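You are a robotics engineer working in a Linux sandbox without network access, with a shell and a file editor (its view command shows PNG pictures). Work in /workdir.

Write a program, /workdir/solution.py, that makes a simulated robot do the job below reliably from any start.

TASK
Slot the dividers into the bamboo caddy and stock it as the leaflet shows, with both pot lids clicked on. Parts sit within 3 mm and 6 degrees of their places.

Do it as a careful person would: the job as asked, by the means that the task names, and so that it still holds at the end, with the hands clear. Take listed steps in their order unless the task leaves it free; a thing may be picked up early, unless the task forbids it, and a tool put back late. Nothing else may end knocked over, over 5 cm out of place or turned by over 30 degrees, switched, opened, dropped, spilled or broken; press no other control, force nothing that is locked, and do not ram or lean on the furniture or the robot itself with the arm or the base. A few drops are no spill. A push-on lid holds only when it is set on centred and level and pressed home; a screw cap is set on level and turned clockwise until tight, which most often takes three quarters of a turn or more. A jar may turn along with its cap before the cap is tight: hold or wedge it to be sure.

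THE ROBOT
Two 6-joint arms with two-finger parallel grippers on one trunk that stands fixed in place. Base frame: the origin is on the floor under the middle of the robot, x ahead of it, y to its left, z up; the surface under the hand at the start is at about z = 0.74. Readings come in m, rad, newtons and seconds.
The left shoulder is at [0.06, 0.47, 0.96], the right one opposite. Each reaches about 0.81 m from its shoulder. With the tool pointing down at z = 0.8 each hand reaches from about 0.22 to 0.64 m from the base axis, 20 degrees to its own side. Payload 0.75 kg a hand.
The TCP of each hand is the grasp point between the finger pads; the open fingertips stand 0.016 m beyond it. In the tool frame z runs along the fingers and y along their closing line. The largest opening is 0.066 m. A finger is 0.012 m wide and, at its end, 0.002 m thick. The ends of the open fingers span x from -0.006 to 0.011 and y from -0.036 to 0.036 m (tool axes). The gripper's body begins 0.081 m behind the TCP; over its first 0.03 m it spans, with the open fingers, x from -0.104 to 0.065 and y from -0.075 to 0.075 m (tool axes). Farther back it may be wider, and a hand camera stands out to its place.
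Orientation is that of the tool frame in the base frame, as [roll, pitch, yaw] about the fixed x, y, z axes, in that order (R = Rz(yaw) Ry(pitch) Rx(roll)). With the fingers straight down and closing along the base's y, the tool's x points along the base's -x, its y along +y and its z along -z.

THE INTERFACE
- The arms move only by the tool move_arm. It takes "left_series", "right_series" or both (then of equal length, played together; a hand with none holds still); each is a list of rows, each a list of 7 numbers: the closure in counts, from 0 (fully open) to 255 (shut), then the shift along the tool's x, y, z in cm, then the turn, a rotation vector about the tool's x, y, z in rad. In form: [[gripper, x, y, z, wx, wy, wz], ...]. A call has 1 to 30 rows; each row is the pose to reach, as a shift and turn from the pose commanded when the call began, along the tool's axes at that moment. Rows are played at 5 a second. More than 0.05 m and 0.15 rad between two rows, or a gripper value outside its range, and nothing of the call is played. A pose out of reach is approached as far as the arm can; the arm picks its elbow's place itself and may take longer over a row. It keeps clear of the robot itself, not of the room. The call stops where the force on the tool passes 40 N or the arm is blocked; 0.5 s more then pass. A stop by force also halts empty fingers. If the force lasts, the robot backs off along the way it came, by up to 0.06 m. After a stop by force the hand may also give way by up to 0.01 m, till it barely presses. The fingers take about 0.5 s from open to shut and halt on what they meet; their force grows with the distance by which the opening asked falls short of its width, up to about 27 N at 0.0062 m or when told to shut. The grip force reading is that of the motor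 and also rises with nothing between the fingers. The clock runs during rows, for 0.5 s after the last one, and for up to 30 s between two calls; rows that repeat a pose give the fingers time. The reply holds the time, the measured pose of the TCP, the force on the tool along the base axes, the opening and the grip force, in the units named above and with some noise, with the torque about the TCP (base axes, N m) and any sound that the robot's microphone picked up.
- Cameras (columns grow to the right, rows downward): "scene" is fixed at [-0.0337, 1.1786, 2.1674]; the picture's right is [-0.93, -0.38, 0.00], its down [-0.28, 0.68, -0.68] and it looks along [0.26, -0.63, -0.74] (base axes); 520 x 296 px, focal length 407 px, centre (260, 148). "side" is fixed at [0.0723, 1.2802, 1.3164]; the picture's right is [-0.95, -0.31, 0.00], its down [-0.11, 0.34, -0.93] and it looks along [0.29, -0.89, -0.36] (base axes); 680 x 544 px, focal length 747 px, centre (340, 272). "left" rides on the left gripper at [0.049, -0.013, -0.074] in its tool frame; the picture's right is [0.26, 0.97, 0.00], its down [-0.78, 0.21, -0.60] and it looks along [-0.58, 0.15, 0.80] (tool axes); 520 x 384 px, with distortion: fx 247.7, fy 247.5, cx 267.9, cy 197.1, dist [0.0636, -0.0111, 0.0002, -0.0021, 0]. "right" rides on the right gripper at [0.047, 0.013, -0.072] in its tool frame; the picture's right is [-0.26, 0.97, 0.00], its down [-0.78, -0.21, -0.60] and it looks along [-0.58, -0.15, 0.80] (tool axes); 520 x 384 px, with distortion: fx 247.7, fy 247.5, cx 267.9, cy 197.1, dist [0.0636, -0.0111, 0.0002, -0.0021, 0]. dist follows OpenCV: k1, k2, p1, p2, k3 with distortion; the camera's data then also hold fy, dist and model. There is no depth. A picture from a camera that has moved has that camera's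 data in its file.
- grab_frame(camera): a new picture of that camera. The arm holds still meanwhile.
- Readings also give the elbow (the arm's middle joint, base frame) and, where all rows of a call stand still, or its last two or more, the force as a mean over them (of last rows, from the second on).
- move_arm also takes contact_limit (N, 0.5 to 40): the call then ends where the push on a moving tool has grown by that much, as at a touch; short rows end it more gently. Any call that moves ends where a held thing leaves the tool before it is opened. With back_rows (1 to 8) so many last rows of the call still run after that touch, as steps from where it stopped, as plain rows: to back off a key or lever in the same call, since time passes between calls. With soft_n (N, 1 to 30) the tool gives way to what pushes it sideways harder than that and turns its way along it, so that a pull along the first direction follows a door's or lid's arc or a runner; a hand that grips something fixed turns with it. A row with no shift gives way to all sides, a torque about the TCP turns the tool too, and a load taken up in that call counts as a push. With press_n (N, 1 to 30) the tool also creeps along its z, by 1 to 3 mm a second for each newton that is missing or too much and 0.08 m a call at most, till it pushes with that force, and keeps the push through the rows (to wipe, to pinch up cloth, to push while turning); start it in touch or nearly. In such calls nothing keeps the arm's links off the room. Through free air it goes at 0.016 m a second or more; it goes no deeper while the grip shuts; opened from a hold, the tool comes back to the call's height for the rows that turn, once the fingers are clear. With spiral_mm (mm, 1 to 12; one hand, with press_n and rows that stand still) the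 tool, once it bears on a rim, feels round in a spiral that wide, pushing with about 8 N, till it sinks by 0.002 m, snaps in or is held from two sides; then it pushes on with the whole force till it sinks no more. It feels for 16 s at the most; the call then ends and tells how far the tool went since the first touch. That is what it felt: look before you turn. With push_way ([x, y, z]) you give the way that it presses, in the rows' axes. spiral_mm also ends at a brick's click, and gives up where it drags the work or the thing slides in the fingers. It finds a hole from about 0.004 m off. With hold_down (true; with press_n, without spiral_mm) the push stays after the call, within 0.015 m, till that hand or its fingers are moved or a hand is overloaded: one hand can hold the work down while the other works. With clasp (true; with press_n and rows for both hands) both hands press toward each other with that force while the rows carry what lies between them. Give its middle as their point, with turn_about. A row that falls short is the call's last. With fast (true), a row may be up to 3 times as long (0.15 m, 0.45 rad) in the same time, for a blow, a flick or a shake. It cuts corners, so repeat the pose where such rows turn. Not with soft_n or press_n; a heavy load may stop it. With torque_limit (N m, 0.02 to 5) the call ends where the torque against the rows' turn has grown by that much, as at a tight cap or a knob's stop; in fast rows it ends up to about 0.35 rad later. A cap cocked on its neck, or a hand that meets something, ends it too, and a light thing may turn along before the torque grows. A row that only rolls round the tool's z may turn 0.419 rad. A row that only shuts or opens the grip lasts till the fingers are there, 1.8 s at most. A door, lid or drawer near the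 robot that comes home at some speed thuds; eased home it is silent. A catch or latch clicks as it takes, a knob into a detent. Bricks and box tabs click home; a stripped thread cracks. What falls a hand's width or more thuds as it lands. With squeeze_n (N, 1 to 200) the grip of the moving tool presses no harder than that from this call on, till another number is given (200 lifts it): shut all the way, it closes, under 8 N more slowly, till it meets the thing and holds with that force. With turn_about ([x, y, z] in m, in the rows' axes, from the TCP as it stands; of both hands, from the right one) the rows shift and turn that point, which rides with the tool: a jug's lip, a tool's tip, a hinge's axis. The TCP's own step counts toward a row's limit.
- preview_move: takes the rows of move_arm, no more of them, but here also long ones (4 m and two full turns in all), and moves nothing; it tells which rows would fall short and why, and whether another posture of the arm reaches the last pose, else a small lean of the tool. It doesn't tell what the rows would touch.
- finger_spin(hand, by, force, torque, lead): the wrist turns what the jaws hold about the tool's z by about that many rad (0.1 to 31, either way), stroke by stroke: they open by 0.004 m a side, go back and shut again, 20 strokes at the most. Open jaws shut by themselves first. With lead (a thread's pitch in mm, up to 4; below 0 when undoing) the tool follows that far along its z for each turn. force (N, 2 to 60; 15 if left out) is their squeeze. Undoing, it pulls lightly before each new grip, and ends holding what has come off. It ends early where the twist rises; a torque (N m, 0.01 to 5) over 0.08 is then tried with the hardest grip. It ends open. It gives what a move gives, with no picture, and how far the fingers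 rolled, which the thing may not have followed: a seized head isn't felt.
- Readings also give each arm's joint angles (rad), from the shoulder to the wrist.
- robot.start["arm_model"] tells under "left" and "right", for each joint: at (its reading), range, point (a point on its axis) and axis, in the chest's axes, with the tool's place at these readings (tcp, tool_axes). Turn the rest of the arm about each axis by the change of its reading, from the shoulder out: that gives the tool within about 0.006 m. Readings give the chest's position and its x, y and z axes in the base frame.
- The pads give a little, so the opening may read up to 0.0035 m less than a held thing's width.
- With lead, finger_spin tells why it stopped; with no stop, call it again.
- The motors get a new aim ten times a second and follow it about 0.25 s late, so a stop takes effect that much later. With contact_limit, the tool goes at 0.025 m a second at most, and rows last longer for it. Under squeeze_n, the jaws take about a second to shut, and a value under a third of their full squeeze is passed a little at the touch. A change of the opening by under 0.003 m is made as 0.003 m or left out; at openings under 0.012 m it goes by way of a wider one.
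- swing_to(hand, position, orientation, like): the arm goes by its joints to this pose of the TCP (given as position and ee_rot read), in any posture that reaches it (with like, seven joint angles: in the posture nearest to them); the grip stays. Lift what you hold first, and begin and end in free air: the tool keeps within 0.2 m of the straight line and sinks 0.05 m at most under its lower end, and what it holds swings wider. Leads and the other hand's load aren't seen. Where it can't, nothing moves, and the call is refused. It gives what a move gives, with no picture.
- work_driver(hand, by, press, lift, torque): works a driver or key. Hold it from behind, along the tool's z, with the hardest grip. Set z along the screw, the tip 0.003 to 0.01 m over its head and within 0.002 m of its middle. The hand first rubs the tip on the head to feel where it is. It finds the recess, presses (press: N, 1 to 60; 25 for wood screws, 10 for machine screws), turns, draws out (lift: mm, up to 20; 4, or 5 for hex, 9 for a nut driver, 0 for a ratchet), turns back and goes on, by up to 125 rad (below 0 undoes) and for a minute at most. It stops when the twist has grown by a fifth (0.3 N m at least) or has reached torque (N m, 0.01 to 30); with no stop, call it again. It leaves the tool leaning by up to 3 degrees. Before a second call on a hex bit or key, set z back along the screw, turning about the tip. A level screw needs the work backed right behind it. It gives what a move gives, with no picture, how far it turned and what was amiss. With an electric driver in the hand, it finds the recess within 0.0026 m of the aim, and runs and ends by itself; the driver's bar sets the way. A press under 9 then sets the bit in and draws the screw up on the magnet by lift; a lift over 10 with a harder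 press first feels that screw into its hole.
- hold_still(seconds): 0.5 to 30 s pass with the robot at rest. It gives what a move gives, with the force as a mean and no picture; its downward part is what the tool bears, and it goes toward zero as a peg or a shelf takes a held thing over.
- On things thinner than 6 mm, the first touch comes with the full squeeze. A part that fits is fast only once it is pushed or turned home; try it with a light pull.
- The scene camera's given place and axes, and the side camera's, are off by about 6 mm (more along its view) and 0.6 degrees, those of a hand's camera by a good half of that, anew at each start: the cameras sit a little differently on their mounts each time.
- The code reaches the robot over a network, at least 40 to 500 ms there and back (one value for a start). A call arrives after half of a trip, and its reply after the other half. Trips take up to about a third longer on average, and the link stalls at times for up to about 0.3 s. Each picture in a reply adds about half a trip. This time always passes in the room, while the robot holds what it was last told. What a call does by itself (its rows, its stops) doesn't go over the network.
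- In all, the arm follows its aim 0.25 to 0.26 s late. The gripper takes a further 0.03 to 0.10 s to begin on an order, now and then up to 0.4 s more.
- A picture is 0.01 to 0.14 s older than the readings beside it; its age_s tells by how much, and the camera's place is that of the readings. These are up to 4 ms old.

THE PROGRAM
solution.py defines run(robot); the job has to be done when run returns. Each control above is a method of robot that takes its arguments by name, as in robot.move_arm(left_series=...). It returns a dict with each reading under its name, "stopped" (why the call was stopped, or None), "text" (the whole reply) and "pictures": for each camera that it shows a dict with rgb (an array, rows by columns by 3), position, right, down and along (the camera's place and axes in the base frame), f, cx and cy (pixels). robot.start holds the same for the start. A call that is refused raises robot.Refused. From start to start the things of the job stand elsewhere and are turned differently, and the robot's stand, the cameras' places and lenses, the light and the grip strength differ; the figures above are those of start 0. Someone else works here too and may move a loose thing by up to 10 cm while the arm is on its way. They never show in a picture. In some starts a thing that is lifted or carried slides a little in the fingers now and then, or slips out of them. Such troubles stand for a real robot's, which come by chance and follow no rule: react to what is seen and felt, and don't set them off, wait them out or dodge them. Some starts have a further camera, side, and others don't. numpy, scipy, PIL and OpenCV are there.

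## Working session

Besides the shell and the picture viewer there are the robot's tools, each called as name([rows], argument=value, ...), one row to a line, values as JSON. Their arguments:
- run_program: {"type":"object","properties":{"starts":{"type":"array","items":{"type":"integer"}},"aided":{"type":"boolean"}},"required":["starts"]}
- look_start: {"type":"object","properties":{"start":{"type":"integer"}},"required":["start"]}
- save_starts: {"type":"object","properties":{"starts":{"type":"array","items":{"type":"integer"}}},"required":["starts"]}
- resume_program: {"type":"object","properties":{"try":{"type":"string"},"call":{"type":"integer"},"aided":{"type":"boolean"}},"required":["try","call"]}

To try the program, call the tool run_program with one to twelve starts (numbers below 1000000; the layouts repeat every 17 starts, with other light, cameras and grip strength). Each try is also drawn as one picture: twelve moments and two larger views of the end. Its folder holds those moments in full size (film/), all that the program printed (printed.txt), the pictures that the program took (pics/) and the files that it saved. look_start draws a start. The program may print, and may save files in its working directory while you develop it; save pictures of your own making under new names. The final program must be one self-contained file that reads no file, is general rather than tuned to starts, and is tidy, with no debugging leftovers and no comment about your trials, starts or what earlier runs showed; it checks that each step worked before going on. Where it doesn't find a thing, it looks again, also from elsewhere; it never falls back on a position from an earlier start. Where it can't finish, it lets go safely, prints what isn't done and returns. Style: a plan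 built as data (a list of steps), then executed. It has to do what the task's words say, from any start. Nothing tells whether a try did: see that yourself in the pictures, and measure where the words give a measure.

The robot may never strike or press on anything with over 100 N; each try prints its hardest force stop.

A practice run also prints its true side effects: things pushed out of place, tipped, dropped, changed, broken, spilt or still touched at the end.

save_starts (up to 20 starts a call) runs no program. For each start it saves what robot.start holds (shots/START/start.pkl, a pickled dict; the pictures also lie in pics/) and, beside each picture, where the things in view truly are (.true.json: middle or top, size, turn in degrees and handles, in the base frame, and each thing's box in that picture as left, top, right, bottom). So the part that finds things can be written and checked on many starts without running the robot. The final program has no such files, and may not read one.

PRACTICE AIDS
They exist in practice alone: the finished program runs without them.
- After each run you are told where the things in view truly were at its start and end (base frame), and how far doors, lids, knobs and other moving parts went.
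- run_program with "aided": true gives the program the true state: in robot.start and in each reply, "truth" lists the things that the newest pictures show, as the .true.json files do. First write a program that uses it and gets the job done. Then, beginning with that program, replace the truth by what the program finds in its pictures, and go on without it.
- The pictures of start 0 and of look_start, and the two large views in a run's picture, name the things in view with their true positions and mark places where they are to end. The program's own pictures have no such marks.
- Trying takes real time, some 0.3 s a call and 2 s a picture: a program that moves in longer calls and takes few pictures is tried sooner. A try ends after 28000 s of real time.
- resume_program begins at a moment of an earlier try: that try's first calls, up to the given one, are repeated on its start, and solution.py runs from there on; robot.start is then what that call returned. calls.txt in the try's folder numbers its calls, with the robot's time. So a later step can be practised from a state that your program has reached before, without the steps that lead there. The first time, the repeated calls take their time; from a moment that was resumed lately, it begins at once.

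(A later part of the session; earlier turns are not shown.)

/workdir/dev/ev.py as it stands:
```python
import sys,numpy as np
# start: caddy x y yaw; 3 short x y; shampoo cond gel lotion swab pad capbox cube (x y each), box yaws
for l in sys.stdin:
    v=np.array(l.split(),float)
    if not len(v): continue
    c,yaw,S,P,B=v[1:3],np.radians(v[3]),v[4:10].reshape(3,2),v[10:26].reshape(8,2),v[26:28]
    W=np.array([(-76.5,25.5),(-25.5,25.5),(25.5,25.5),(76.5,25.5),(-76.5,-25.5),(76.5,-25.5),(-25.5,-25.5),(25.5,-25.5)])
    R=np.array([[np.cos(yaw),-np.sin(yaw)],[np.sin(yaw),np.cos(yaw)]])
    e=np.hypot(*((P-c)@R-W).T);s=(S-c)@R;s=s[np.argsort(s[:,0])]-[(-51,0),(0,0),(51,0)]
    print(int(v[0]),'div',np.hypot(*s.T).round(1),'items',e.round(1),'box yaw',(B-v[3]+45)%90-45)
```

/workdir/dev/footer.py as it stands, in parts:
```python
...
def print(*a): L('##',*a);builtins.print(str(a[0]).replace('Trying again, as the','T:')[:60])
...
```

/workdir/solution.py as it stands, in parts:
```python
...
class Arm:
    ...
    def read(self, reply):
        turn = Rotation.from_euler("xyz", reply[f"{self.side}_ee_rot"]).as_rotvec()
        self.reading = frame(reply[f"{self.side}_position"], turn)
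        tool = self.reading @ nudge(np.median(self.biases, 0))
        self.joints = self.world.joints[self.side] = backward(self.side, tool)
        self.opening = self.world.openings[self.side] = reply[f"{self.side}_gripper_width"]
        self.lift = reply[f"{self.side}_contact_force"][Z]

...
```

```bash
cd /workdir && sed -n 330,600p src/h_job.py; python - <<'E'
import ast,re,collections
s=open('/workdir/solution.py').read()
t=ast.parse(s)
names=set()
for n in ast.walk(t):
    if isinstance(n,(ast.FunctionDef,ast.ClassDef)): names.add(n.name)
    if isinstance(n,ast.Name) and isinstance(n.ctx,ast.Store): names.add(n.id)
    if isinstance(n,ast.Attribute) and isinstance(n.ctx,ast.Store): names.add(n.attr)
    if isinstance(n,ast.alias): names.add((n.asname or n.name))
    if isinstance(n,ast.arg): names.add(n.arg)
c=collections.Counter(re.findall(r'\w+',s))
print([n for n in names if c[n]<2])
E
grep -n "open(\|truth\|trial\|start [0-9]\|print(" solution.py
```

```text
        if self.base:
            self.robot.expect(self.base if self.base.kind == "rest" else self.robot.caddy, support)
        (cost,), (self.drop,) = release_cost(self.world, self.thing, self.goal()[None])
        if not np.isfinite(cost):
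            if not self.caged():
                raise Trouble(f"the {self.thing.name} has slid too far in the fingers")
            self.drop = max(self.miss()[Z] - HOVER, 0)

    def enter(self):
        """Get the thing's foot past the rim, trying a little to the side where it catches."""
        for aside in SEARCH:
            self.lower(self.entry + HOVER + 3 * MM, learn=True)
            for _ in range(3):
                crossing = self.goal(self.entry - MM) @ frame((*aside, 0))
                self.arm.trim(crossing, self.hold(), self.limits, HOVER + MM)
                before = self.miss()
                if self.snug:
                    self.watch(self.watcher)
                if length((self.miss() - before) / self.limits) < 0.9:
                    break
            self.arm.dip(self.foot_heights().max() - self.entry + 4 * MM, self.hold())
            if self.thing.kind != "lid":
                self.lower(self.entry - 9 * MM)
            self.watch(self.watcher)
            if self.snapped() or self.inside():
                return
            self.lower(self.entry + 0.012)
            self.watch(self.arm, self.watcher)
        raise Trouble(f"the {self.thing.name} doesn't go in")

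    def slide_home(self):
        """Lower a divider down its grooves, with a light push if it stays high."""
        for height in (18 * MM, 9 * MM):
            if height < self.miss()[Z] - 3 * MM:
                self.lower(height)
                self.watch(self.watcher)
        for force in (0, 12, 12, 16):
            self.lower(-1.5 * MM)
            if force:
                self.arm.press(self.hold(), force)
            self.watch(self.watcher)
            if self.miss()[Z] < 2.5 * MM:
                return
            if force:
                self.lower(self.miss()[Z] + 6 * MM)
        raise Trouble(f"the {self.thing.name} sticks on its way down")

    def centre(self):
        """Bring a loose thing just over the middle of its compartment, unless it meets something on the way."""
        hold = self.hold()
        self.lower(self.drop + HOVER)
        for tries in range(4):
            self.arm.trim(self.goal(self.drop + HOVER), self.hold(), spread(0.6, 2.5, 1.5, 1.5))
            self.watch(self.watcher)
            slid = length(step_of(inverse(hold) @ self.hold()) / SLIPPING) > 1
            if slid or length(self.miss()[:2]) < (1 + 0.2 * tries) * MM:
                return

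    def set_down(self):
        """Lower a thing till it stands on the table."""
        for _ in range(3):
            self.lower(HOVER + 2 * MM)
            self.arm.dip(max(self.foot_heights().min() + MM, 0), self.hold())
            self.watch(self.watcher)
            if self.foot_heights().min() < HOVER:
                return
        raise Trouble(f"the {self.thing.name} sticks on its way down")

    def snapped(self):
        return self.arm.snaps > self.snaps

    def click_on(self):
        """Press a lid home; where it doesn't snap, let it settle level between the fingers and press again."""
        for force in (28, 32, 34):
            if not self.snapped():
                self.arm.press(self.hold(), force)
            if self.snapped():
                return
            self.arm.set_fingers(self.arm.opening + RELEASE_PLAY)
            self.arm.set_fingers(0, GRIPS["lid"].squeeze)
            self.watch(self.watcher)
            if self.foot_heights().max() < MM:
                return
            if not self.inside():
                break
        raise Trouble(f"the {self.thing.name} doesn't click on")

    def let_go(self):
        """Open the fingers, lift them and see that the thing stays. A lid that is on is one thing with its pot."""
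        world, thing, base, grooved = self.world, self.thing, self.base, self.thing.kind == "divider"
        pose = self.goal() @ nudge(self.miss() * (1, 1, 0, 0, 0, 1) * (not grooved))
        self.arm.set_fingers(release_opening(world, thing, max(GRIPS[thing.kind].width * MM, self.arm.opening)))
        if self.closing:
            world.things.remove(thing)
            thing, base, pose = base, base.carrier, pose @ inverse(self.seat)
            thing.kind, thing.shape = "closed pot", closed_pot(thing.colour)
        world.put(thing, pose, IN_GROOVE if grooved else LET_GO, base)
        self.robot.rise(self.arm, 0.025)
        if base:
            world.loosen(base, NUDGED)
        supports = [self.robot.look(arm, thing).get(thing, 0) for arm in dict.fromkeys((self.arm, self.watcher))]
        if max(supports) < SEEN:
            world.lose(thing)
            raise Trouble(f"the {thing.name} isn't where it was put")

    def run(self):
        self.approach()
        try:
            if self.base and not self.inside():
                self.enter()
            if self.closing:
                self.click_on()
            elif self.snug:
                self.slide_home()
            elif self.base:
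                self.centre()
            else:
                self.set_down()
        except Trouble:
            if not (self.snapped() if self.closing else self.caged()):
                raise
        self.let_go()


class Job:
    """Carries out steps of the plan, each till the pictures show it done."""

    def __init__(self, robot):
        self.robot, self.world, self.parts = robot, robot.world, {}

    def part_for(self, step):
        """The thing that a step is about; of several alike, the nearest."""
        if step not in self.parts:
            target = self.world.place_on(self.robot.named[step.base], step.seat)
            spare = [thing for thing in self.world.things
                     if thing.name.startswith(step.part) and thing not in self.parts.values()]
            self.parts[step] = min(spare, key=lambda thing: length((self.world.pose(thing) - target)[:3, 3])
                                   if self.world.knows(thing) else np.inf)
        return self.parts[step]

    def done(self, step, within):
        thing, base = self.parts.get(step), self.robot.named[step.base]
        if step.part == "lid":
            return base.kind == "closed pot"
        if thing is None or thing.carrier is not base:
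            return False
        pose = inverse(step.seat) @ self.world.local(thing)
        turned = 0 if thing.kind in ROUND else abs(wrap(yaw_of(pose), YAW_PERIOD[thing.kind] * DEG))
        return length(pose[:3, 3]) < within * MM and max(lean_of(pose), turned) < 2 * within * DEG

    def locate(self, thing):
        """Search for a thing that is lost, or for what it stands in."""
        if thing.base is None:
            seats = [(self.robot.named[step.base], step.seat) for step, part in self.parts.items() if part is thing]
            self.robot.search(thing, [seat for seat in seats if self.world.knows(seat[0])])
        elif not self.world.knows(thing):
            self.locate(thing.carrier)

    def fetch(self, thing, base, seat):
        """Carry a thing to its seat or to a stop on the way; one that can't be taken by its top is only picked up."""
        world, target = self.world, self.world.place_on(base, seat)
        way = plan_transfer(world, thing, target) if lean_of(world.pose(thing)) < TOPPLED else None
        if way:
            base, seat = way.stopover or (base, seat)
            self.robot.pick(thing, way.side, way.grasp, width_across(thing, way.grasp))
            if thing is not self.robot.pinched:
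                Placing(self.robot, thing, base, seat @ about(Z, way.turn)).run()
        elif rescue := plan_rescue(world, thing, target):
            self.robot.pick(thing, *rescue)
            self.robot.pinched = thing
        else:
            world.lose(thing)
            raise Trouble(f"no hand can bring the {thing.name} to its place")

    def put_aside(self, thing):
        """Stand a held thing on a free place, or else lay it down."""
        if thing is not self.robot.pinched and (spot := plan_release(self.world, thing)):
            Placing(self.robot, thing, *spot).run()
        else:
            self.robot.lay_back(thing)

    def advance(self, step, afresh):
        """Bring a step's part to its place, or a stage nearer to it; afresh, a part in a hand is put aside first."""
        world, base = self.world, self.robot.named[step.base]
        for needed in (self.robot.caddy, base):
            self.locate(needed)
        thing, target = self.part_for(step), world.place_on(base, step.seat)
        if not world.knows(thing):
            self.locate(thing)
        elif thing.carrier not in SIDES:
            self.fetch(thing, base, step.seat)
        elif thing is self.robot.pinched and not afresh:
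            self.robot.hand_over(thing, target)
        else:
            turns = about(Z, turns_of(thing))
            costs, _ = release_cost(world, thing, target @ turns)
            if afresh or not np.isfinite(costs.min()):
                self.put_aside(thing)
            else:
                Placing(self.robot, thing, base, step.seat @ turns[costs.argmin()]).run()

    def carry_out(self, step):
        """Work at a step till it is done; after some tries, a part that stands loosely in its place will do for now."""
        troubles = 0
        for tries in itertools.count():
            if self.done(step, step.within if tries < 3 else LOOSELY):
                return
            if tries == TRIES or troubles == TROUBLES:
                raise Trouble(f"the {step.part} could not be put in its place")
            try:
                self.advance(step, afresh=troubles % 3 == 2)
            except Trouble as trouble:
                troubles += 1
                self.robot.recover(trouble)

    def inspect(self):
        """Measure the stocked caddy anew, from several sides. Tells whether every step still holds."""
        world, caddy, stock = self.world, self.robot.caddy, self.robot.stock()
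        for thing in [caddy] + stock:
            world.loosen(thing, NUDGED)
        spots, supports = place(world.pose(caddy), np.array([(x, 0, 0.06) for x in (-0.08, 0, 0.08)])), []
        for side in SIDES:
            self.robot.park(OTHER[side])
            for swing in (-100, 0, 100):
                if arm := self.robot.face(side, spots, 0.18, swing * DEG, 25 * DEG):
                    supports.append(self.robot.look(arm, caddy))
        for thing in stock:
            if max(support.get(thing, 0) for support in supports) < SEEN:
                world.lose(thing)
                self.locate(thing)
        return all(self.done(step, step.within) for step in PLAN)

    def leave(self):
        """Put down whatever is still held, and take the hands clear."""
        robot = self.robot
        for arm, put_down in itertools.product(robot.arms.values(), (self.put_aside, robot.lay_back)):
            if thing := robot.held(arm):
                try:
                    put_down(thing)
                except Trouble as trouble:
                    robot.recover(trouble)
        for side, arm in robot.arms.items():
            try:
                if robot.held(arm):
                    arm.set_fingers(FULL_OPENING)
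                robot.persist(robot.park, side)
            except Trouble as trouble:
                print(f"The {side} hand stays where it is, as {trouble}.")


def run(robot):
    job = Job(Robot(robot))
    try:
        job.robot.persist(job.robot.survey)
        for _ in range(ROUNDS):
            for step in PLAN:
                job.carry_out(step)
            if job.robot.persist(job.inspect):
                break
    except Exception as trouble:  # whatever it is, the hands still have to let go and get clear
        print(f"Stopping, as {trouble}.")
    job.leave()
    undone = [f"{step.part} on the {step.base}" for step in dict.fromkeys(PLAN) if not job.done(step, TOLERANCE)]
    print("Not done: " + ", ".join(undone) if undone else "The caddy is stocked and both lids are clicked on.")
[]
1952:        print(f"Trying again, as {trouble}.")
2289:                print(f"The {side} hand stays where it is, as {trouble}.")
2302:        print(f"Stopping, as {trouble}.")
2305:    print("Not done: " + ", ".join(undone) if undone else "The caddy is stocked and both lids are clicked on.")
```

run_program(starts=[102,103,104,105,106,107,108,109,110,111,112,113])

```text
start 102: the program ran to its end; ended at 1778 s after 976 calls; force stops 0; side effects: none; picture: runs/030_start102/film.png
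truly, at the start (base frame, m): bamboo caddy middle [0.489, 0.038, 0.762], turned 99.0 degrees; long divider middle [0.291, 0.063, 0.764], turned -89.0 degrees; short divider middle [0.28, 0.272, 0.764], turned -121.0 degrees; short divider middle [0.314, 0.251, 0.764], turned -121.0 degrees; short divider middle [0.349, 0.231, 0.764], turned -121.0 degrees; mini shampoo middle [0.395, -0.171, 0.785], turned 46.0 degrees; mini conditioner middle [0.519, -0.362, 0.785], turned 123.0 degrees; mini shower gel middle [0.42, -0.313, 0.785], turned -63.0 degrees; mini lotion middle [0.492, -0.219, 0.785], turned 17.0 degrees; swab pot middle [0.308, 0.453, 0.769], turned 145.0 degrees; cotton pad pot middle [0.542, 0.272, 0.769], turned -177.0 degrees; shower cap box middle [0.357, -0.003, 0.77], turned -101.0 degrees; bath cube box middle [0.337, -0.358, 0.77], turned 175.0 degrees; pot lid middle [0.485, 0.474, 0.754], turned -179.0 degrees; pot lid middle [0.369, 0.365, 0.754], turned 98.0 degrees; slotted rest middle [0.314, 0.251, 0.748], turned -121.0 degrees
truly, at the end (base frame, m): bamboo caddy middle [0.493, 0.036, 0.762], turned 100.0 degrees; long divider middle [0.492, 0.036, 0.766], turned -80.0 degrees; short divider middle [0.484, 0.086, 0.766], turned -170.0 degrees; short divider middle [0.492, 0.036, 0.766], turned -170.0 degrees; short divider middle [0.501, -0.014, 0.766], turned -170.0 degrees; mini shampoo middle [0.48, -0.043, 0.793], turned 26.0 degrees; mini conditioner middle [0.471, 0.007, 0.793], turned 176.0 degrees; mini shower gel middle [0.462, 0.057, 0.793], turned -54.0 degrees; mini lotion middle [0.454, 0.107, 0.793], turned 88.0 degrees; swab pot middle [0.53, -0.034, 0.777], turned 126.0 degrees; cotton pad pot middle [0.504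, 0.115, 0.777], turned 179.0 degrees; shower cap box middle [0.522, 0.015, 0.778], turned -80.0 degrees; bath cube box middle [0.513, 0.065, 0.778], turned -170.0 degrees; pot lid middle [0.504, 0.115, 0.813], turned 115.0 degrees; pot lid middle [0.53, -0.034, 0.813], turned 104.0 degrees; slotted rest middle [0.313, 0.253, 0.748], turned -120.0 degrees
Trying again, as the short divider 1 doesn't go in.
The caddy is stocked and both lids are clicked on.

start 103: the program ran to its end; ended at 1658 s after 793 calls; force stops 0; side effects: none; picture: runs/030_start103/film.png
truly, at the start (base frame, m): bamboo caddy middle [0.458, 0.058, 0.762], turned -91.0 degrees; long divider middle [0.304, -0.049, 0.764], turned -101.0 degrees; short divider middle [0.277, 0.262, 0.764], turned -97.0 degrees; short divider middle [0.317, 0.257, 0.764], turned -97.0 degrees; short divider middle [0.356, 0.253, 0.764], turned -97.0 degrees; mini shampoo middle [0.329, -0.314, 0.785], turned -31.0 degrees; mini conditioner middle [0.416, -0.132, 0.785], turned -26.0 degrees; mini shower gel middle [0.438, -0.224, 0.785], turned -50.0 degrees; mini lotion middle [0.473, -0.3, 0.785], turned -109.0 degrees; swab pot middle [0.57, 0.277, 0.769], turned 96.0 degrees; cotton pad pot middle [0.608, 0.074, 0.769], turned -112.0 degrees; shower cap box middle [0.308, -0.207, 0.77], turned -60.0 degrees; bath cube box middle [0.496, -0.161, 0.77], turned 176.0 degrees; pot lid middle [0.513, 0.498, 0.754], turned -77.0 degrees; pot lid middle [0.443, 0.413, 0.754], turned 130.0 degrees; slotted rest middle [0.317, 0.257, 0.748], turned -97.0 degrees
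truly, at the end (base frame, m): bamboo caddy middle [0.458, 0.058, 0.762], turned -91.0 degrees; long divider middle [0.458, 0.058, 0.766], turned -90.0 degrees; short divider middle [0.458, 0.006, 0.766], turned 179.0 degrees; short divider middle [0.458, 0.058, 0.766], turned 179.0 degrees; short divider middle [0.459, 0.109, 0.766], turned 179.0 degrees; mini shampoo middle [0.485, 0.135, 0.793], turned -3.0 degrees; mini conditioner middle [0.485, 0.083, 0.793], turned 18.0 degrees; mini shower gel middle [0.483, 0.031, 0.793], turned -5.0 degrees; mini lotion middle [0.483, -0.019, 0.793], turned -50.0 degrees; swab pot middle [0.434, 0.134, 0.777], turned 66.0 degrees; cotton pad pot middle [0.431, -0.019, 0.777], turned -157.0 degrees; shower cap box middle [0.433, 0.084, 0.778], turned -1.0 degrees; bath cube box middle [0.432, 0.034, 0.778], turned 180.0 degrees; pot lid middle [0.431, -0.019, 0.813], turned -90.0 degrees; pot lid middle [0.434, 0.134, 0.813], turned 128.0 degrees; slotted rest middle [0.316, 0.257, 0.748], turned -97.0 degrees
The caddy is stocked and both lids are clicked on.

start 104: the program ran to its end; ended at 1941 s after 862 calls; force stops 0; side effects: none; picture: runs/030_start104/film.png
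truly, at the start (base frame, m): bamboo caddy middle [0.327, -0.036, 0.762], turned 90.0 degrees; long divider middle [0.213, -0.028, 0.764], turned -86.0 degrees; short divider middle [0.239, 0.172, 0.764], turned -106.0 degrees; short divider middle [0.278, 0.161, 0.764], turned -106.0 degrees; short divider middle [0.316, 0.15, 0.764], turned -106.0 degrees; mini shampoo middle [0.206, -0.173, 0.785], turned -157.0 degrees; mini conditioner middle [0.479, -0.235, 0.785], turned -17.0 degrees; mini shower gel middle [0.328, -0.426, 0.785], turned -161.0 degrees; mini lotion middle [0.28, -0.236, 0.785], turned -170.0 degrees; swab pot middle [0.506, 0.373, 0.769], turned 62.0 degrees; cotton pad pot middle [0.332, 0.411, 0.769], turned 93.0 degrees; shower cap box middle [0.506, -0.104, 0.77], turned 121.0 degrees; bath cube box middle [0.353, -0.205, 0.77], turned 30.0 degrees; pot lid middle [0.414, 0.21, 0.754], turned -16.0 degrees; pot lid middle [0.509, 0.092, 0.754], turned -112.0 degrees; slotted rest middle [0.278, 0.161, 0.748], turned -106.0 degrees
truly, at the end (base frame, m): bamboo caddy middle [0.327, -0.037, 0.762], turned 90.0 degrees; long divider middle [0.326, -0.037, 0.766], turned -90.0 degrees; short divider middle [0.326, 0.014, 0.766], turned -180.0 degrees; short divider middle [0.327, -0.037, 0.766], turned -180.0 degrees; short divider middle [0.327, -0.088, 0.766], turned -180.0 degrees; mini shampoo middle [0.301, -0.114, 0.793], turned 172.0 degrees; mini conditioner middle [0.301, -0.063, 0.793], turned 13.0 degrees; mini shower gel middle [0.301, -0.012, 0.793], turned -103.0 degrees; mini lotion middle [0.301, 0.039, 0.793], turned 160.0 degrees; swab pot middle [0.352, -0.113, 0.777], turned 75.0 degrees; cotton pad pot middle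 [0.351, 0.038, 0.777], turned 68.0 degrees; shower cap box middle [0.352, -0.062, 0.778], turned 90.0 degrees; bath cube box middle [0.352, -0.011, 0.778], turned -1.0 degrees; pot lid middle [0.351, 0.038, 0.813], turned -30.0 degrees; pot lid middle [0.352, -0.113, 0.813], turned -113.0 degrees
Trying again, as the lid 1 isn't where it was.
The caddy is stocked and both lids are clicked on.

start 105: the program ran to its end; ended at 2011 s after 1026 calls; force stops 0; side effects: none; picture: runs/030_start105/film.png
truly, at the start (base frame, m): bamboo caddy middle [0.528, -0.021, 0.762], turned 81.0 degrees; long divider middle [0.314, 0.016, 0.764], turned -84.0 degrees; short divider middle [0.311, 0.238, 0.764], turned -83.0 degrees; short divider middle [0.35, 0.243, 0.764], turned -83.0 degrees; short divider middle [0.39, 0.248, 0.764], turned -83.0 degrees; mini shampoo middle [0.389, -0.202, 0.785], turned -69.0 degrees; mini conditioner middle [0.326, -0.346, 0.785], turned 145.0 degrees; mini shower gel middle [0.569, -0.222, 0.785], turned 31.0 degrees; mini lotion middle [0.451, -0.294, 0.785], turned 92.0 degrees; swab pot middle [0.487, 0.37, 0.769], turned 171.0 degrees; cotton pad pot middle [0.556, 0.192, 0.769], turned 146.0 degrees; shower cap box middle [0.369, -0.101, 0.77], turned -147.0 degrees; bath cube box middle [0.478, -0.208, 0.77], turned -46.0 degrees; pot lid middle [0.395, 0.043, 0.754], turned 18.0 degrees; pot lid middle [0.636, 0.292, 0.754], turned 52.0 degrees; slotted rest middle [0.314, 0.016, 0.748], turned -84.0 degrees
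truly, at the end (base frame, m): bamboo caddy middle [0.532, -0.025, 0.762], turned 81.0 degrees; long divider middle [0.531, -0.025, 0.766], turned -99.0 degrees; short divider middle [0.539, 0.026, 0.766], turned 171.0 degrees; short divider middle [0.531, -0.025, 0.766], turned 171.0 degrees; short divider middle [0.524, -0.075, 0.766], turned 171.0 degrees; mini shampoo middle [0.494, -0.096, 0.793], turned -87.0 degrees; mini conditioner middle [0.501, -0.045, 0.793], turned 136.0 degrees; mini shower gel middle [0.51, 0.003, 0.793], turned 37.0 degrees; mini lotion middle [0.518, 0.054, 0.793], turned 129.0 degrees; swab pot middle [0.545, -0.104, 0.777], turned 137.0 degrees; cotton pad pot middle [0.568, 0.048, 0.777], turned 107.0 degrees; shower cap box middle [0.551, -0.053, 0.778], turned 171.0 degrees; bath cube box middle [0.561, -0.004, 0.778], turned -99.0 degrees; pot lid middle [0.545, -0.104, 0.813], turned 4.0 degrees; pot lid middle [0.568, 0.048, 0.813], turned 19.0 degrees; slotted rest middle [0.348, 0.243, 0.748], turned -84.0 degrees
Trying again, as the right arm was stopped: stopped in row 4 (right hand): the held thing left the tool; the commanded pose is now the measured one.
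The caddy is stocked and both lids are clicked on.

start 106: the program ran to its end; ended at 1465 s after 806 calls; force stops 0; side effects: none; picture: runs/030_start106/film.png
truly, at the start (base frame, m): bamboo caddy middle [0.518, 0.005, 0.762], turned 109.0 degrees; long divider middle [0.367, -0.01, 0.764], turned -75.0 degrees; short divider middle [0.359, 0.216, 0.764], turned -72.0 degrees; short divider middle [0.397, 0.228, 0.764], turned -72.0 degrees; short divider middle [0.435, 0.241, 0.764], turned -72.0 degrees; mini shampoo middle [0.677, 0.065, 0.785], turned -175.0 degrees; mini conditioner middle [0.506, -0.291, 0.785], turned -53.0 degrees; mini shower gel middle [0.654, -0.094, 0.785], turned 13.0 degrees; mini lotion middle [0.64, -0.373, 0.785], turned 110.0 degrees; swab pot middle [0.632, 0.188, 0.769], turned 96.0 degrees; cotton pad pot middle [0.549, 0.234, 0.769], turned -116.0 degrees; shower cap box middle [0.378, -0.435, 0.77], turned 72.0 degrees; bath cube box middle [0.428, -0.191, 0.77], turned -12.0 degrees; pot lid middle [0.72, 0.281, 0.754], turned -166.0 degrees; pot lid middle [0.574, 0.302, 0.754], turned 79.0 degrees; slotted rest middle [0.397, 0.228, 0.748], turned -72.0 degrees
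truly, at the end (base frame, m): bamboo caddy middle [0.52, 0.005, 0.762], turned 109.0 degrees; long divider middle [0.519, 0.005, 0.766], turned -71.0 degrees; short divider middle [0.503, 0.053, 0.766], turned -161.0 degrees; short divider middle [0.519, 0.005, 0.766], turned -161.0 degrees; short divider middle [0.536, -0.043, 0.766], turned -161.0 degrees; mini shampoo middle [0.519, -0.076, 0.793], turned -172.0 degrees; mini conditioner middle [0.503, -0.027, 0.793], turned -20.0 degrees; mini shower gel middle [0.487, 0.021, 0.793], turned 2.0 degrees; mini lotion middle [0.47, 0.07, 0.793], turned 173.0 degrees; swab pot middle [0.568, -0.059, 0.777], turned 83.0 degrees; cotton pad pot middle [0.519, 0.087, 0.777], turned -112.0 degrees; shower cap box middle [0.553, -0.01, 0.778], turned -161.0 degrees; bath cube box middle [0.534, 0.038, 0.778], turned 19.0 degrees; pot lid middle [0.519, 0.087, 0.813], turned 169.0 degrees; pot lid middle [0.568, -0.059, 0.813], turned 8.0 degrees; slotted rest middle [0.395, 0.228, 0.748], turned -72.0 degrees
The caddy is stocked and both lids are clicked on.

start 107: the program ran to its end; ended at 1838 s after 865 calls; force stops 0; side effects: none; picture: runs/030_start107/film.png
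truly, at the start (base frame, m): bamboo caddy middle [0.41, 0.08, 0.762], turned -90.0 degrees; long divider middle [0.218, 0.014, 0.764], turned -82.0 degrees; short divider middle [0.249, 0.365, 0.764], turned -116.0 degrees; short divider middle [0.285, 0.348, 0.764], turned -116.0 degrees; short divider middle [0.321, 0.33, 0.764], turned -116.0 degrees; mini shampoo middle [0.314, -0.335, 0.785], turned -9.0 degrees; mini conditioner middle [0.369, -0.077, 0.785], turned -70.0 degrees; mini shower gel middle [0.518, 0.047, 0.785], turned 13.0 degrees; mini lotion middle [0.441, -0.14, 0.785], turned 171.0 degrees; swab pot middle [0.539, 0.155, 0.769], turned 53.0 degrees; cotton pad pot middle [0.29, 0.15, 0.769], turned -83.0 degrees; shower cap box middle [0.507, -0.065, 0.77], turned -179.0 degrees; bath cube box middle [0.397, -0.221, 0.77], turned 85.0 degrees; pot lid middle [0.476, 0.31, 0.754], turned 150.0 degrees; pot lid middle [0.536, 0.233, 0.754], turned 176.0 degrees; slotted rest middle [0.218, 0.014, 0.748], turned -82.0 degrees
truly, at the end (base frame, m): bamboo caddy middle [0.414, 0.076, 0.762], turned -90.0 degrees; long divider middle [0.415, 0.076, 0.766], turned -90.0 degrees; short divider middle [0.415, 0.025, 0.766], turned -180.0 degrees; short divider middle [0.414, 0.076, 0.766], turned -180.0 degrees; short divider middle [0.414, 0.127, 0.766], turned -180.0 degrees; mini shampoo middle [0.441, 0.152, 0.793], turned 97.0 degrees; mini conditioner middle [0.441, 0.101, 0.793], turned -84.0 degrees; mini shower gel middle [0.441, 0.05, 0.793], turned 43.0 degrees; mini lotion middle [0.439, 0.001, 0.793], turned -174.0 degrees; swab pot middle [0.388, 0.152, 0.777], turned 38.0 degrees; cotton pad pot middle [0.39, 0.0, 0.777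], turned -62.0 degrees; shower cap box middle [0.387, 0.102, 0.778], turned -180.0 degrees; bath cube box middle [0.388, 0.051, 0.778], turned 91.0 degrees; pot lid middle [0.39, 0.0, 0.813], turned 139.0 degrees; pot lid middle [0.388, 0.152, 0.813], turned 161.0 degrees; slotted rest middle [0.288, 0.346, 0.748], turned -116.0 degrees
Trying again, as the lid 1 isn't where it was.
The caddy is stocked and both lids are clicked on.

start 108: the program ran to its end; ended at 1675 s after 914 calls; force stops 0; side effects: none; picture: runs/030_start108/film.png
truly, at the start (base frame, m): bamboo caddy middle [0.384, -0.047, 0.762], turned -78.0 degrees; long divider middle [0.228, 0.042, 0.764], turned -102.0 degrees; short divider middle [0.273, 0.249, 0.764], turned -86.0 degrees; short divider middle [0.313, 0.252, 0.764], turned -86.0 degrees; short divider middle [0.353, 0.254, 0.764], turned -86.0 degrees; mini shampoo middle [0.585, -0.212, 0.785], turned 41.0 degrees; mini conditioner middle [0.519, -0.111, 0.785], turned 36.0 degrees; mini shower gel middle [0.442, -0.434, 0.785], turned -176.0 degrees; mini lotion middle [0.571, -0.028, 0.785], turned 147.0 degrees; swab pot middle [0.36, 0.117, 0.769], turned 4.0 degrees; cotton pad pot middle [0.523, 0.044, 0.769], turned 121.0 degrees; shower cap box middle [0.399, -0.248, 0.77], turned 123.0 degrees; bath cube box middle [0.302, -0.291, 0.77], turned -161.0 degrees; pot lid middle [0.364, 0.364, 0.754], turned -104.0 degrees; pot lid middle [0.482, 0.255, 0.754], turned -145.0 degrees; slotted rest middle [0.228, 0.042, 0.748], turned -102.0 degrees
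truly, at the end (base frame, m): bamboo caddy middle [0.385, -0.046, 0.762], turned -78.0 degrees; long divider middle [0.386, -0.046, 0.766], turned -78.0 degrees; short divider middle [0.397, -0.096, 0.766], turned -168.0 degrees; short divider middle [0.386, -0.046, 0.766], turned -168.0 degrees; short divider middle [0.375, 0.003, 0.766], turned -168.0 degrees; mini shampoo middle [0.395, 0.034, 0.793], turned 84.0 degrees; mini conditioner middle [0.406, -0.016, 0.793], turned 48.0 degrees; mini shower gel middle [0.416, -0.065, 0.793], turned -104.0 degrees; mini lotion middle [0.426, -0.116, 0.793], turned -170.0 degrees; swab pot middle [0.345, 0.024, 0.777], turned -18.0 degrees; cotton pad pot middle [0.378, -0.127, 0.777], turned 147.0 degrees; shower cap box middle [0.354, -0.026, 0.778], turned 103.0 degrees; bath cube box middle [0.367, -0.075, 0.778], turned -168.0 degrees; pot lid middle [0.378, -0.127, 0.813], turned 178.0 degrees; pot lid middle [0.345, 0.024, 0.813], turned 168.0 degrees; slotted rest middle [0.313, 0.251, 0.748], turned -86.0 degrees
The caddy is stocked and both lids are clicked on.

start 109: the program ran to its end; ended at 1637 s after 868 calls; force stops 0; side effects: none; picture: runs/030_start109/film.png
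truly, at the start (base frame, m): bamboo caddy middle [0.471, -0.005, 0.762], turned 170.0 degrees; long divider middle [0.284, -0.107, 0.764], turned -95.0 degrees; short divider middle [0.309, 0.203, 0.764], turned -123.0 degrees; short divider middle [0.342, 0.181, 0.764], turned -123.0 degrees; short divider middle [0.376, 0.16, 0.764], turned -123.0 degrees; mini shampoo middle [0.489, -0.237, 0.785], turned 46.0 degrees; mini conditioner middle [0.582, -0.414, 0.785], turned -151.0 degrees; mini shower gel middle [0.407, -0.203, 0.785], turned -14.0 degrees; mini lotion middle [0.364, -0.505, 0.785], turned -160.0 degrees; swab pot middle [0.364, 0.37, 0.769], turned -128.0 degrees; cotton pad pot middle [0.55, 0.156, 0.769], turned -173.0 degrees; shower cap box middle [0.411, -0.407, 0.77], turned -21.0 degrees; bath cube box middle [0.491, -0.137, 0.77], turned 26.0 degrees; pot lid middle [0.637, 0.201, 0.754], turned 82.0 degrees; pot lid middle [0.61, 0.336, 0.754], turned -155.0 degrees; slotted rest middle [0.284, -0.107, 0.748], turned -95.0 degrees
truly, at the end (base frame, m): bamboo caddy middle [0.473, -0.006, 0.762], turned 170.0 degrees; long divider middle [0.473, -0.007, 0.766], turned -10.0 degrees; short divider middle [0.423, 0.001, 0.766], turned -100.0 degrees; short divider middle [0.474, -0.007, 0.766], turned -100.0 degrees; short divider middle [0.523, -0.016, 0.766], turned -100.0 degrees; mini shampoo middle [0.544, -0.046, 0.793], turned 87.0 degrees; mini conditioner middle [0.494, -0.037, 0.793], turned -99.0 degrees; mini shower gel middle [0.443, -0.028, 0.793], turned 8.0 degrees; mini lotion middle [0.392, -0.018, 0.793], turned -65.0 degrees; swab pot middle [0.553, 0.003, 0.777], turned 177.0 degrees; cotton pad pot middle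 [0.403, 0.031, 0.777], turned 159.0 degrees; shower cap box middle [0.502, 0.013, 0.778], turned 80.0 degrees; bath cube box middle [0.453, 0.021, 0.778], turned -10.0 degrees; pot lid middle [0.553, 0.003, 0.813], turned 82.0 degrees; pot lid middle [0.403, 0.031, 0.813], turned 133.0 degrees; slotted rest middle [0.341, 0.183, 0.748], turned -122.0 degrees
Trying again, as the short divider 3 doesn't go in.
The caddy is stocked and both lids are clicked on.

start 110: the program ran to its end; ended at 1655 s after 836 calls; force stops 0; side effects: none; picture: runs/030_start110/film.png
truly, at the start (base frame, m): bamboo caddy middle [0.469, 0.159, 0.762], turned 12.0 degrees; long divider middle [0.23, 0.034, 0.764], turned -84.0 degrees; short divider middle [0.289, 0.305, 0.764], turned -66.0 degrees; short divider middle [0.325, 0.321, 0.764], turned -66.0 degrees; short divider middle [0.362, 0.337, 0.764], turned -66.0 degrees; mini shampoo middle [0.234, -0.222, 0.785], turned -177.0 degrees; mini conditioner middle [0.478, -0.185, 0.785], turned -122.0 degrees; mini shower gel middle [0.362, -0.238, 0.785], turned -12.0 degrees; mini lotion middle [0.408, -0.027, 0.785], turned 8.0 degrees; swab pot middle [0.571, 0.417, 0.769], turned -167.0 degrees; cotton pad pot middle [0.479, 0.552, 0.769], turned -118.0 degrees; shower cap box middle [0.356, -0.094, 0.77], turned 11.0 degrees; bath cube box middle [0.304, 0.011, 0.77], turned 161.0 degrees; pot lid middle [0.259, 0.432, 0.754], turned 115.0 degrees; pot lid middle [0.511, 0.347, 0.754], turned -111.0 degrees; slotted rest middle [0.23, 0.034, 0.748], turned -84.0 degrees
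truly, at the end (base frame, m): bamboo caddy middle [0.473, 0.155, 0.762], turned 12.0 degrees; long divider middle [0.473, 0.155, 0.766], turned 12.0 degrees; short divider middle [0.523, 0.165, 0.766], turned -78.0 degrees; short divider middle [0.423, 0.144, 0.766], turned -78.0 degrees; short divider middle [0.473, 0.155, 0.766], turned -78.0 degrees; mini shampoo middle [0.394, 0.165, 0.793], turned -105.0 degrees; mini conditioner middle [0.443, 0.175, 0.793], turned -35.0 degrees; mini shower gel middle [0.493, 0.184, 0.793], turned 91.0 degrees; mini lotion middle [0.542, 0.196, 0.793], turned 66.0 degrees; swab pot middle [0.402, 0.114, 0.777], turned 159.0 degrees; cotton pad pot middle [0.554, 0.147, 0.777], turned 177.0 degrees; shower cap box middle [0.453, 0.125, 0.778], turned 12.0 degrees; bath cube box middle [0.504, 0.136, 0.778], turned -168.0 degrees; pot lid middle [0.554, 0.147, 0.813], turned 169.0 degrees; pot lid middle [0.402, 0.114, 0.813], turned -158.0 degrees; slotted rest middle [0.325, 0.322, 0.748], turned -66.0 degrees
The caddy is stocked and both lids are clicked on.

start 111: the program ran to its end; ended at 1837 s after 911 calls; force stops 0; side effects: none; picture: runs/030_start111/film.png
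truly, at the start (base frame, m): bamboo caddy middle [0.415, 0.154, 0.762], turned -95.0 degrees; long divider middle [0.229, 0.132, 0.764], turned -87.0 degrees; short divider middle [0.268, 0.362, 0.764], turned -92.0 degrees; short divider middle [0.308, 0.36, 0.764], turned -92.0 degrees; short divider middle [0.348, 0.359, 0.764], turned -92.0 degrees; mini shampoo middle [0.388, -0.123, 0.785], turned -76.0 degrees; mini conditioner middle [0.28, -0.209, 0.785], turned -95.0 degrees; mini shower gel middle [0.325, -0.298, 0.785], turned 55.0 degrees; mini lotion middle [0.545, 0.204, 0.785], turned -46.0 degrees; swab pot middle [0.493, 0.485, 0.769], turned 117.0 degrees; cotton pad pot middle [0.279, 0.564, 0.769], turned 71.0 degrees; shower cap box middle [0.28, -0.015, 0.77], turned 128.0 degrees; bath cube box middle [0.489, -0.183, 0.77], turned -149.0 degrees; pot lid middle [0.322, 0.491, 0.754], turned -44.0 degrees; pot lid middle [0.518, 0.34, 0.754], turned -175.0 degrees; slotted rest middle [0.308, 0.36, 0.748], turned -92.0 degrees
truly, at the end (base frame, m): bamboo caddy middle [0.413, 0.154, 0.762], turned -95.0 degrees; long divider middle [0.414, 0.154, 0.766], turned -95.0 degrees; short divider middle [0.41, 0.104, 0.766], turned 175.0 degrees; short divider middle [0.414, 0.154, 0.766], turned 175.0 degrees; short divider middle [0.418, 0.205, 0.766], turned 175.0 degrees; mini shampoo middle [0.445, 0.229, 0.793], turned -14.0 degrees; mini conditioner middle [0.442, 0.178, 0.793], turned 3.0 degrees; mini shower gel middle [0.438, 0.126, 0.793], turned 82.0 degrees; mini lotion middle [0.432, 0.075, 0.793], turned -66.0 degrees; swab pot middle [0.394, 0.231, 0.777], turned 52.0 degrees; cotton pad pot middle [0.381, 0.081, 0.777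], turned -27.0 degrees; shower cap box middle [0.39, 0.182, 0.778], turned 175.0 degrees; bath cube box middle [0.387, 0.131, 0.778], turned -95.0 degrees; pot lid middle [0.381, 0.081, 0.813], turned -139.0 degrees; pot lid middle [0.394, 0.231, 0.813], turned 178.0 degrees; slotted rest middle [0.31, 0.36, 0.748], turned -92.0 degrees
Trying again, as the fingers missed the shampoo.
Trying again, as the bath cube box isn't where it was.
The caddy is stocked and both lids are clicked on.

start 112: the program ran to its end; ended at 1968 s after 867 calls; force stops 0; side effects: none; picture: runs/030_start112/film.png
truly, at the start (base frame, m): bamboo caddy middle [0.379, -0.019, 0.762], turned -90.0 degrees; long divider middle [0.227, 0.028, 0.764], turned -97.0 degrees; short divider middle [0.246, 0.211, 0.764], turned -100.0 degrees; short divider middle [0.285, 0.204, 0.764], turned -100.0 degrees; short divider middle [0.325, 0.197, 0.764], turned -100.0 degrees; mini shampoo middle [0.578, -0.055, 0.785], turned 55.0 degrees; mini conditioner middle [0.523, 0.076, 0.785], turned -101.0 degrees; mini shower gel middle [0.238, -0.134, 0.785], turned -95.0 degrees; mini lotion middle [0.445, -0.215, 0.785], turned 65.0 degrees; swab pot middle [0.538, 0.163, 0.769], turned -127.0 degrees; cotton pad pot middle [0.438, 0.316, 0.769], turned 80.0 degrees; shower cap box middle [0.504, -0.39, 0.77], turned 171.0 degrees; bath cube box middle [0.48, -0.08, 0.77], turned -13.0 degrees; pot lid middle [0.251, 0.327, 0.754], turned -149.0 degrees; pot lid middle [0.428, 0.432, 0.754], turned -26.0 degrees; slotted rest middle [0.227, 0.028, 0.748], turned -97.0 degrees
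truly, at the end (base frame, m): bamboo caddy middle [0.381, -0.019, 0.762], turned -90.0 degrees; long divider middle [0.382, -0.019, 0.766], turned -90.0 degrees; short divider middle [0.382, -0.07, 0.766], turned -180.0 degrees; short divider middle [0.382, -0.019, 0.766], turned -180.0 degrees; short divider middle [0.382, 0.032, 0.766], turned -180.0 degrees; mini shampoo middle [0.406, 0.058, 0.793], turned 55.0 degrees; mini conditioner middle [0.406, 0.008, 0.793], turned -126.0 degrees; mini shower gel middle [0.408, -0.045, 0.793], turned -140.0 degrees; mini lotion middle [0.408, -0.095, 0.793], turned 81.0 degrees; swab pot middle [0.355, 0.058, 0.777], turned -155.0 degrees; cotton pad pot middle [0.356, -0.096, 0.777], turned 83.0 degrees; shower cap box middle [0.356, 0.007, 0.778], turned -179.0 degrees; bath cube box middle [0.356, -0.046, 0.778], turned 2.0 degrees; pot lid middle [0.355, 0.058, 0.813], turned -119.0 degrees; pot lid middle [0.356, -0.096, 0.813], turned -33.0 degrees; slotted rest middle [0.286, 0.204, 0.748], turned -99.0 degrees
Trying again, as the shower cap box isn't where it was.
The caddy is stocked and both lids are clicked on.

start 113: the program ran to its end; ended at 2010 s after 1035 calls; force stops 0; side effects: none; picture: runs/030_start113/film.png
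truly, at the start (base frame, m): bamboo caddy middle [0.439, 0.055, 0.762], turned 96.0 degrees; long divider middle [0.297, 0.063, 0.764], turned -63.0 degrees; short divider middle [0.295, 0.36, 0.764], turned -91.0 degrees; short divider middle [0.335, 0.36, 0.764], turned -91.0 degrees; short divider middle [0.375, 0.359, 0.764], turned -91.0 degrees; mini shampoo middle [0.578, 0.029, 0.785], turned -113.0 degrees; mini conditioner middle [0.599, 0.13, 0.785], turned -23.0 degrees; mini shower gel middle [0.248, -0.198, 0.785], turned 174.0 degrees; mini lotion middle [0.466, -0.13, 0.785], turned -101.0 degrees; swab pot middle [0.379, 0.448, 0.769], turned 89.0 degrees; cotton pad pot middle [0.474, 0.381, 0.769], turned 107.0 degrees; shower cap box middle [0.379, -0.251, 0.77], turned 130.0 degrees; bath cube box middle [0.628, -0.292, 0.77], turned 106.0 degrees; pot lid middle [0.594, 0.22, 0.754], turned 120.0 degrees; pot lid middle [0.305, 0.489, 0.754], turned -21.0 degrees; slotted rest middle [0.297, 0.063, 0.748], turned -63.0 degrees
truly, at the end (base frame, m): bamboo caddy middle [0.441, 0.056, 0.762], turned 95.0 degrees; long divider middle [0.44, 0.056, 0.766], turned -85.0 degrees; short divider middle [0.436, 0.107, 0.766], turned -175.0 degrees; short divider middle [0.441, 0.057, 0.766], turned -175.0 degrees; short divider middle [0.445, 0.005, 0.766], turned -175.0 degrees; mini shampoo middle [0.421, -0.023, 0.793], turned -153.0 degrees; mini conditioner middle [0.416, 0.029, 0.793], turned -48.0 degrees; mini shower gel middle [0.413, 0.08, 0.793], turned 164.0 degrees; mini lotion middle [0.409, 0.13, 0.793], turned -51.0 degrees; swab pot middle [0.472, -0.017, 0.777], turned 47.0 degrees; cotton pad pot middle [0.458, 0.135,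 0.777], turned 81.0 degrees; shower cap box middle [0.468, 0.033, 0.778], turned -175.0 degrees; bath cube box middle [0.463, 0.083, 0.778], turned -175.0 degrees; pot lid middle [0.472, -0.017, 0.813], turned 112.0 degrees; pot lid middle [0.458, 0.135, 0.813], turned -122.0 degrees; slotted rest middle [0.33, 0.36, 0.748], turned -91.0 degrees
The caddy is stocked and both lids are clicked on.
```

```bash
cd /workdir && cp solution.py /tmp/solution_030.py && python dev/ev.py <<'E'
102 493 36 100  484 86 492 36 501 -14  480 -43 471 7 462 57 454 107 530 -34 504 115 522 15 513 65 -80 -170
103 458 58 -91  458 6 458 58 459 109  485 135 485 83 483 31 483 -19 434 134 431 -19 433 84 432 34 -1 180
104 327 -37 90  326 14 327 -37 327 -88  301 -114 301 -63 301 -12 301 39 352 -113 351 38 352 -62 352 -11 90 -1
105 532 -25 81  539 26 531 -25 524 -75  494 -96 501 -45 510 3 518 54 545 -104 568 48 551 -53 561 -4 171 -99
106 520 5 109  503 53 519 5 536 -43  519 -76 503 -27 487 21 470 70 568 -59 519 87 553 -10 534 38 -161 19
107 414 76 -90  415 25 414 76 414 127  441 152 441 101 441 50 439 1 388 152 390 0 387 102 388 51 -180 91
108 385 -46 -78  397 -96 386 -46 375 3  395 34 406 -16 416 -65 426 -116 345 24 378 -127 354 -26 367 -75 103 -168
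109 473 -6 170  423 1 474 -7 523 -16  544 -46 494 -37 443 -28 392 -18 553 3 403 31 502 13 453 21 80 -10
110 473 155 12  523 165 423 144 473 155  394 165 443 175 493 184 542 196 402 114 554 147 453 125 504 136 12 -168
111 413 154 -95  410 104 414 154 418 205  445 229 442 178 438 126 432 75 394 231 381 81 390 182 387 131 175 -95
112 381 -19 -90  382 -70 382 -19 382 32  406 58 406 8 408 -45 408 -95 355 58 356 -96 356 7 356 -46 -179 2
113 441 56 95  436 107 441 57 445 5  421 -23 416 29 413 80 409 130 472 -17 458 135 468 33 463 83 -175 -175
E
ls runs/030_start102
```

```text
102 div [0.9 1.  0.3] items [1.4 1.4 1.5 0.6 1.7 1.1 0.6 0.9] box yaw [0. 0.]
103 div [0.1 0.  1.3] items [1.  1.1 1.1 0.8 0.9 1.  0.1 1.1] box yaw [0. 1.]
104 div [0. 0. 1.] items [0.7 0.7 0.7 0.7 0.7 2.1 0.7 0.7] box yaw [ 0. -1.]
105 div [0.4 1.  1.2] items [1.  2.2 1.4 1.  0.6 1.8 2.5 0.3] box yaw [0. 0.]
106 div [0.6 1.  0.5] items [1.8 1.3 0.6 1.4 1.  1.4 1.  1.9] box yaw [0. 0.]
107 div [0. 0. 1.] items [1.6 1.6 1.6 1.6 0.7 1.6 1.6 0.7] box yaw [0. 1.]
108 div [1.1 1.  1.4] items [1.  1.4 1.  0.5 1.  2.2 0.8 2.1] box yaw [1. 0.]
109 div [1.2 1.4 1.9] items [1.6 1.5 1.4 1.2 2.8 1.7 1.8 2.6] box yaw [0. 0.]
110 div [0.4 0.  0.6] items [1.5 0.4 1.3 0.5 1.5 1.4 0.4 1. ] box yaw [0. 0.]
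111 div [0.6 1.  1.7] items [1.  1.6 1.9 0.6 1.5 1.  0.4 1.6] box yaw [0. 0.]
112 div [1. 1. 1.] items [0.7 1.6 1.6 1.6 0.7 0.7 0.7 1.6] box yaw [1. 2.]
113 div [0.5 1.  0.6] items [1.4 1.9 0.9 0.1 1.5 1.8 0.7 1.3] box yaw [0. 0.]
calls.txt
film
film.png
pics
printed.txt
solution.py
```

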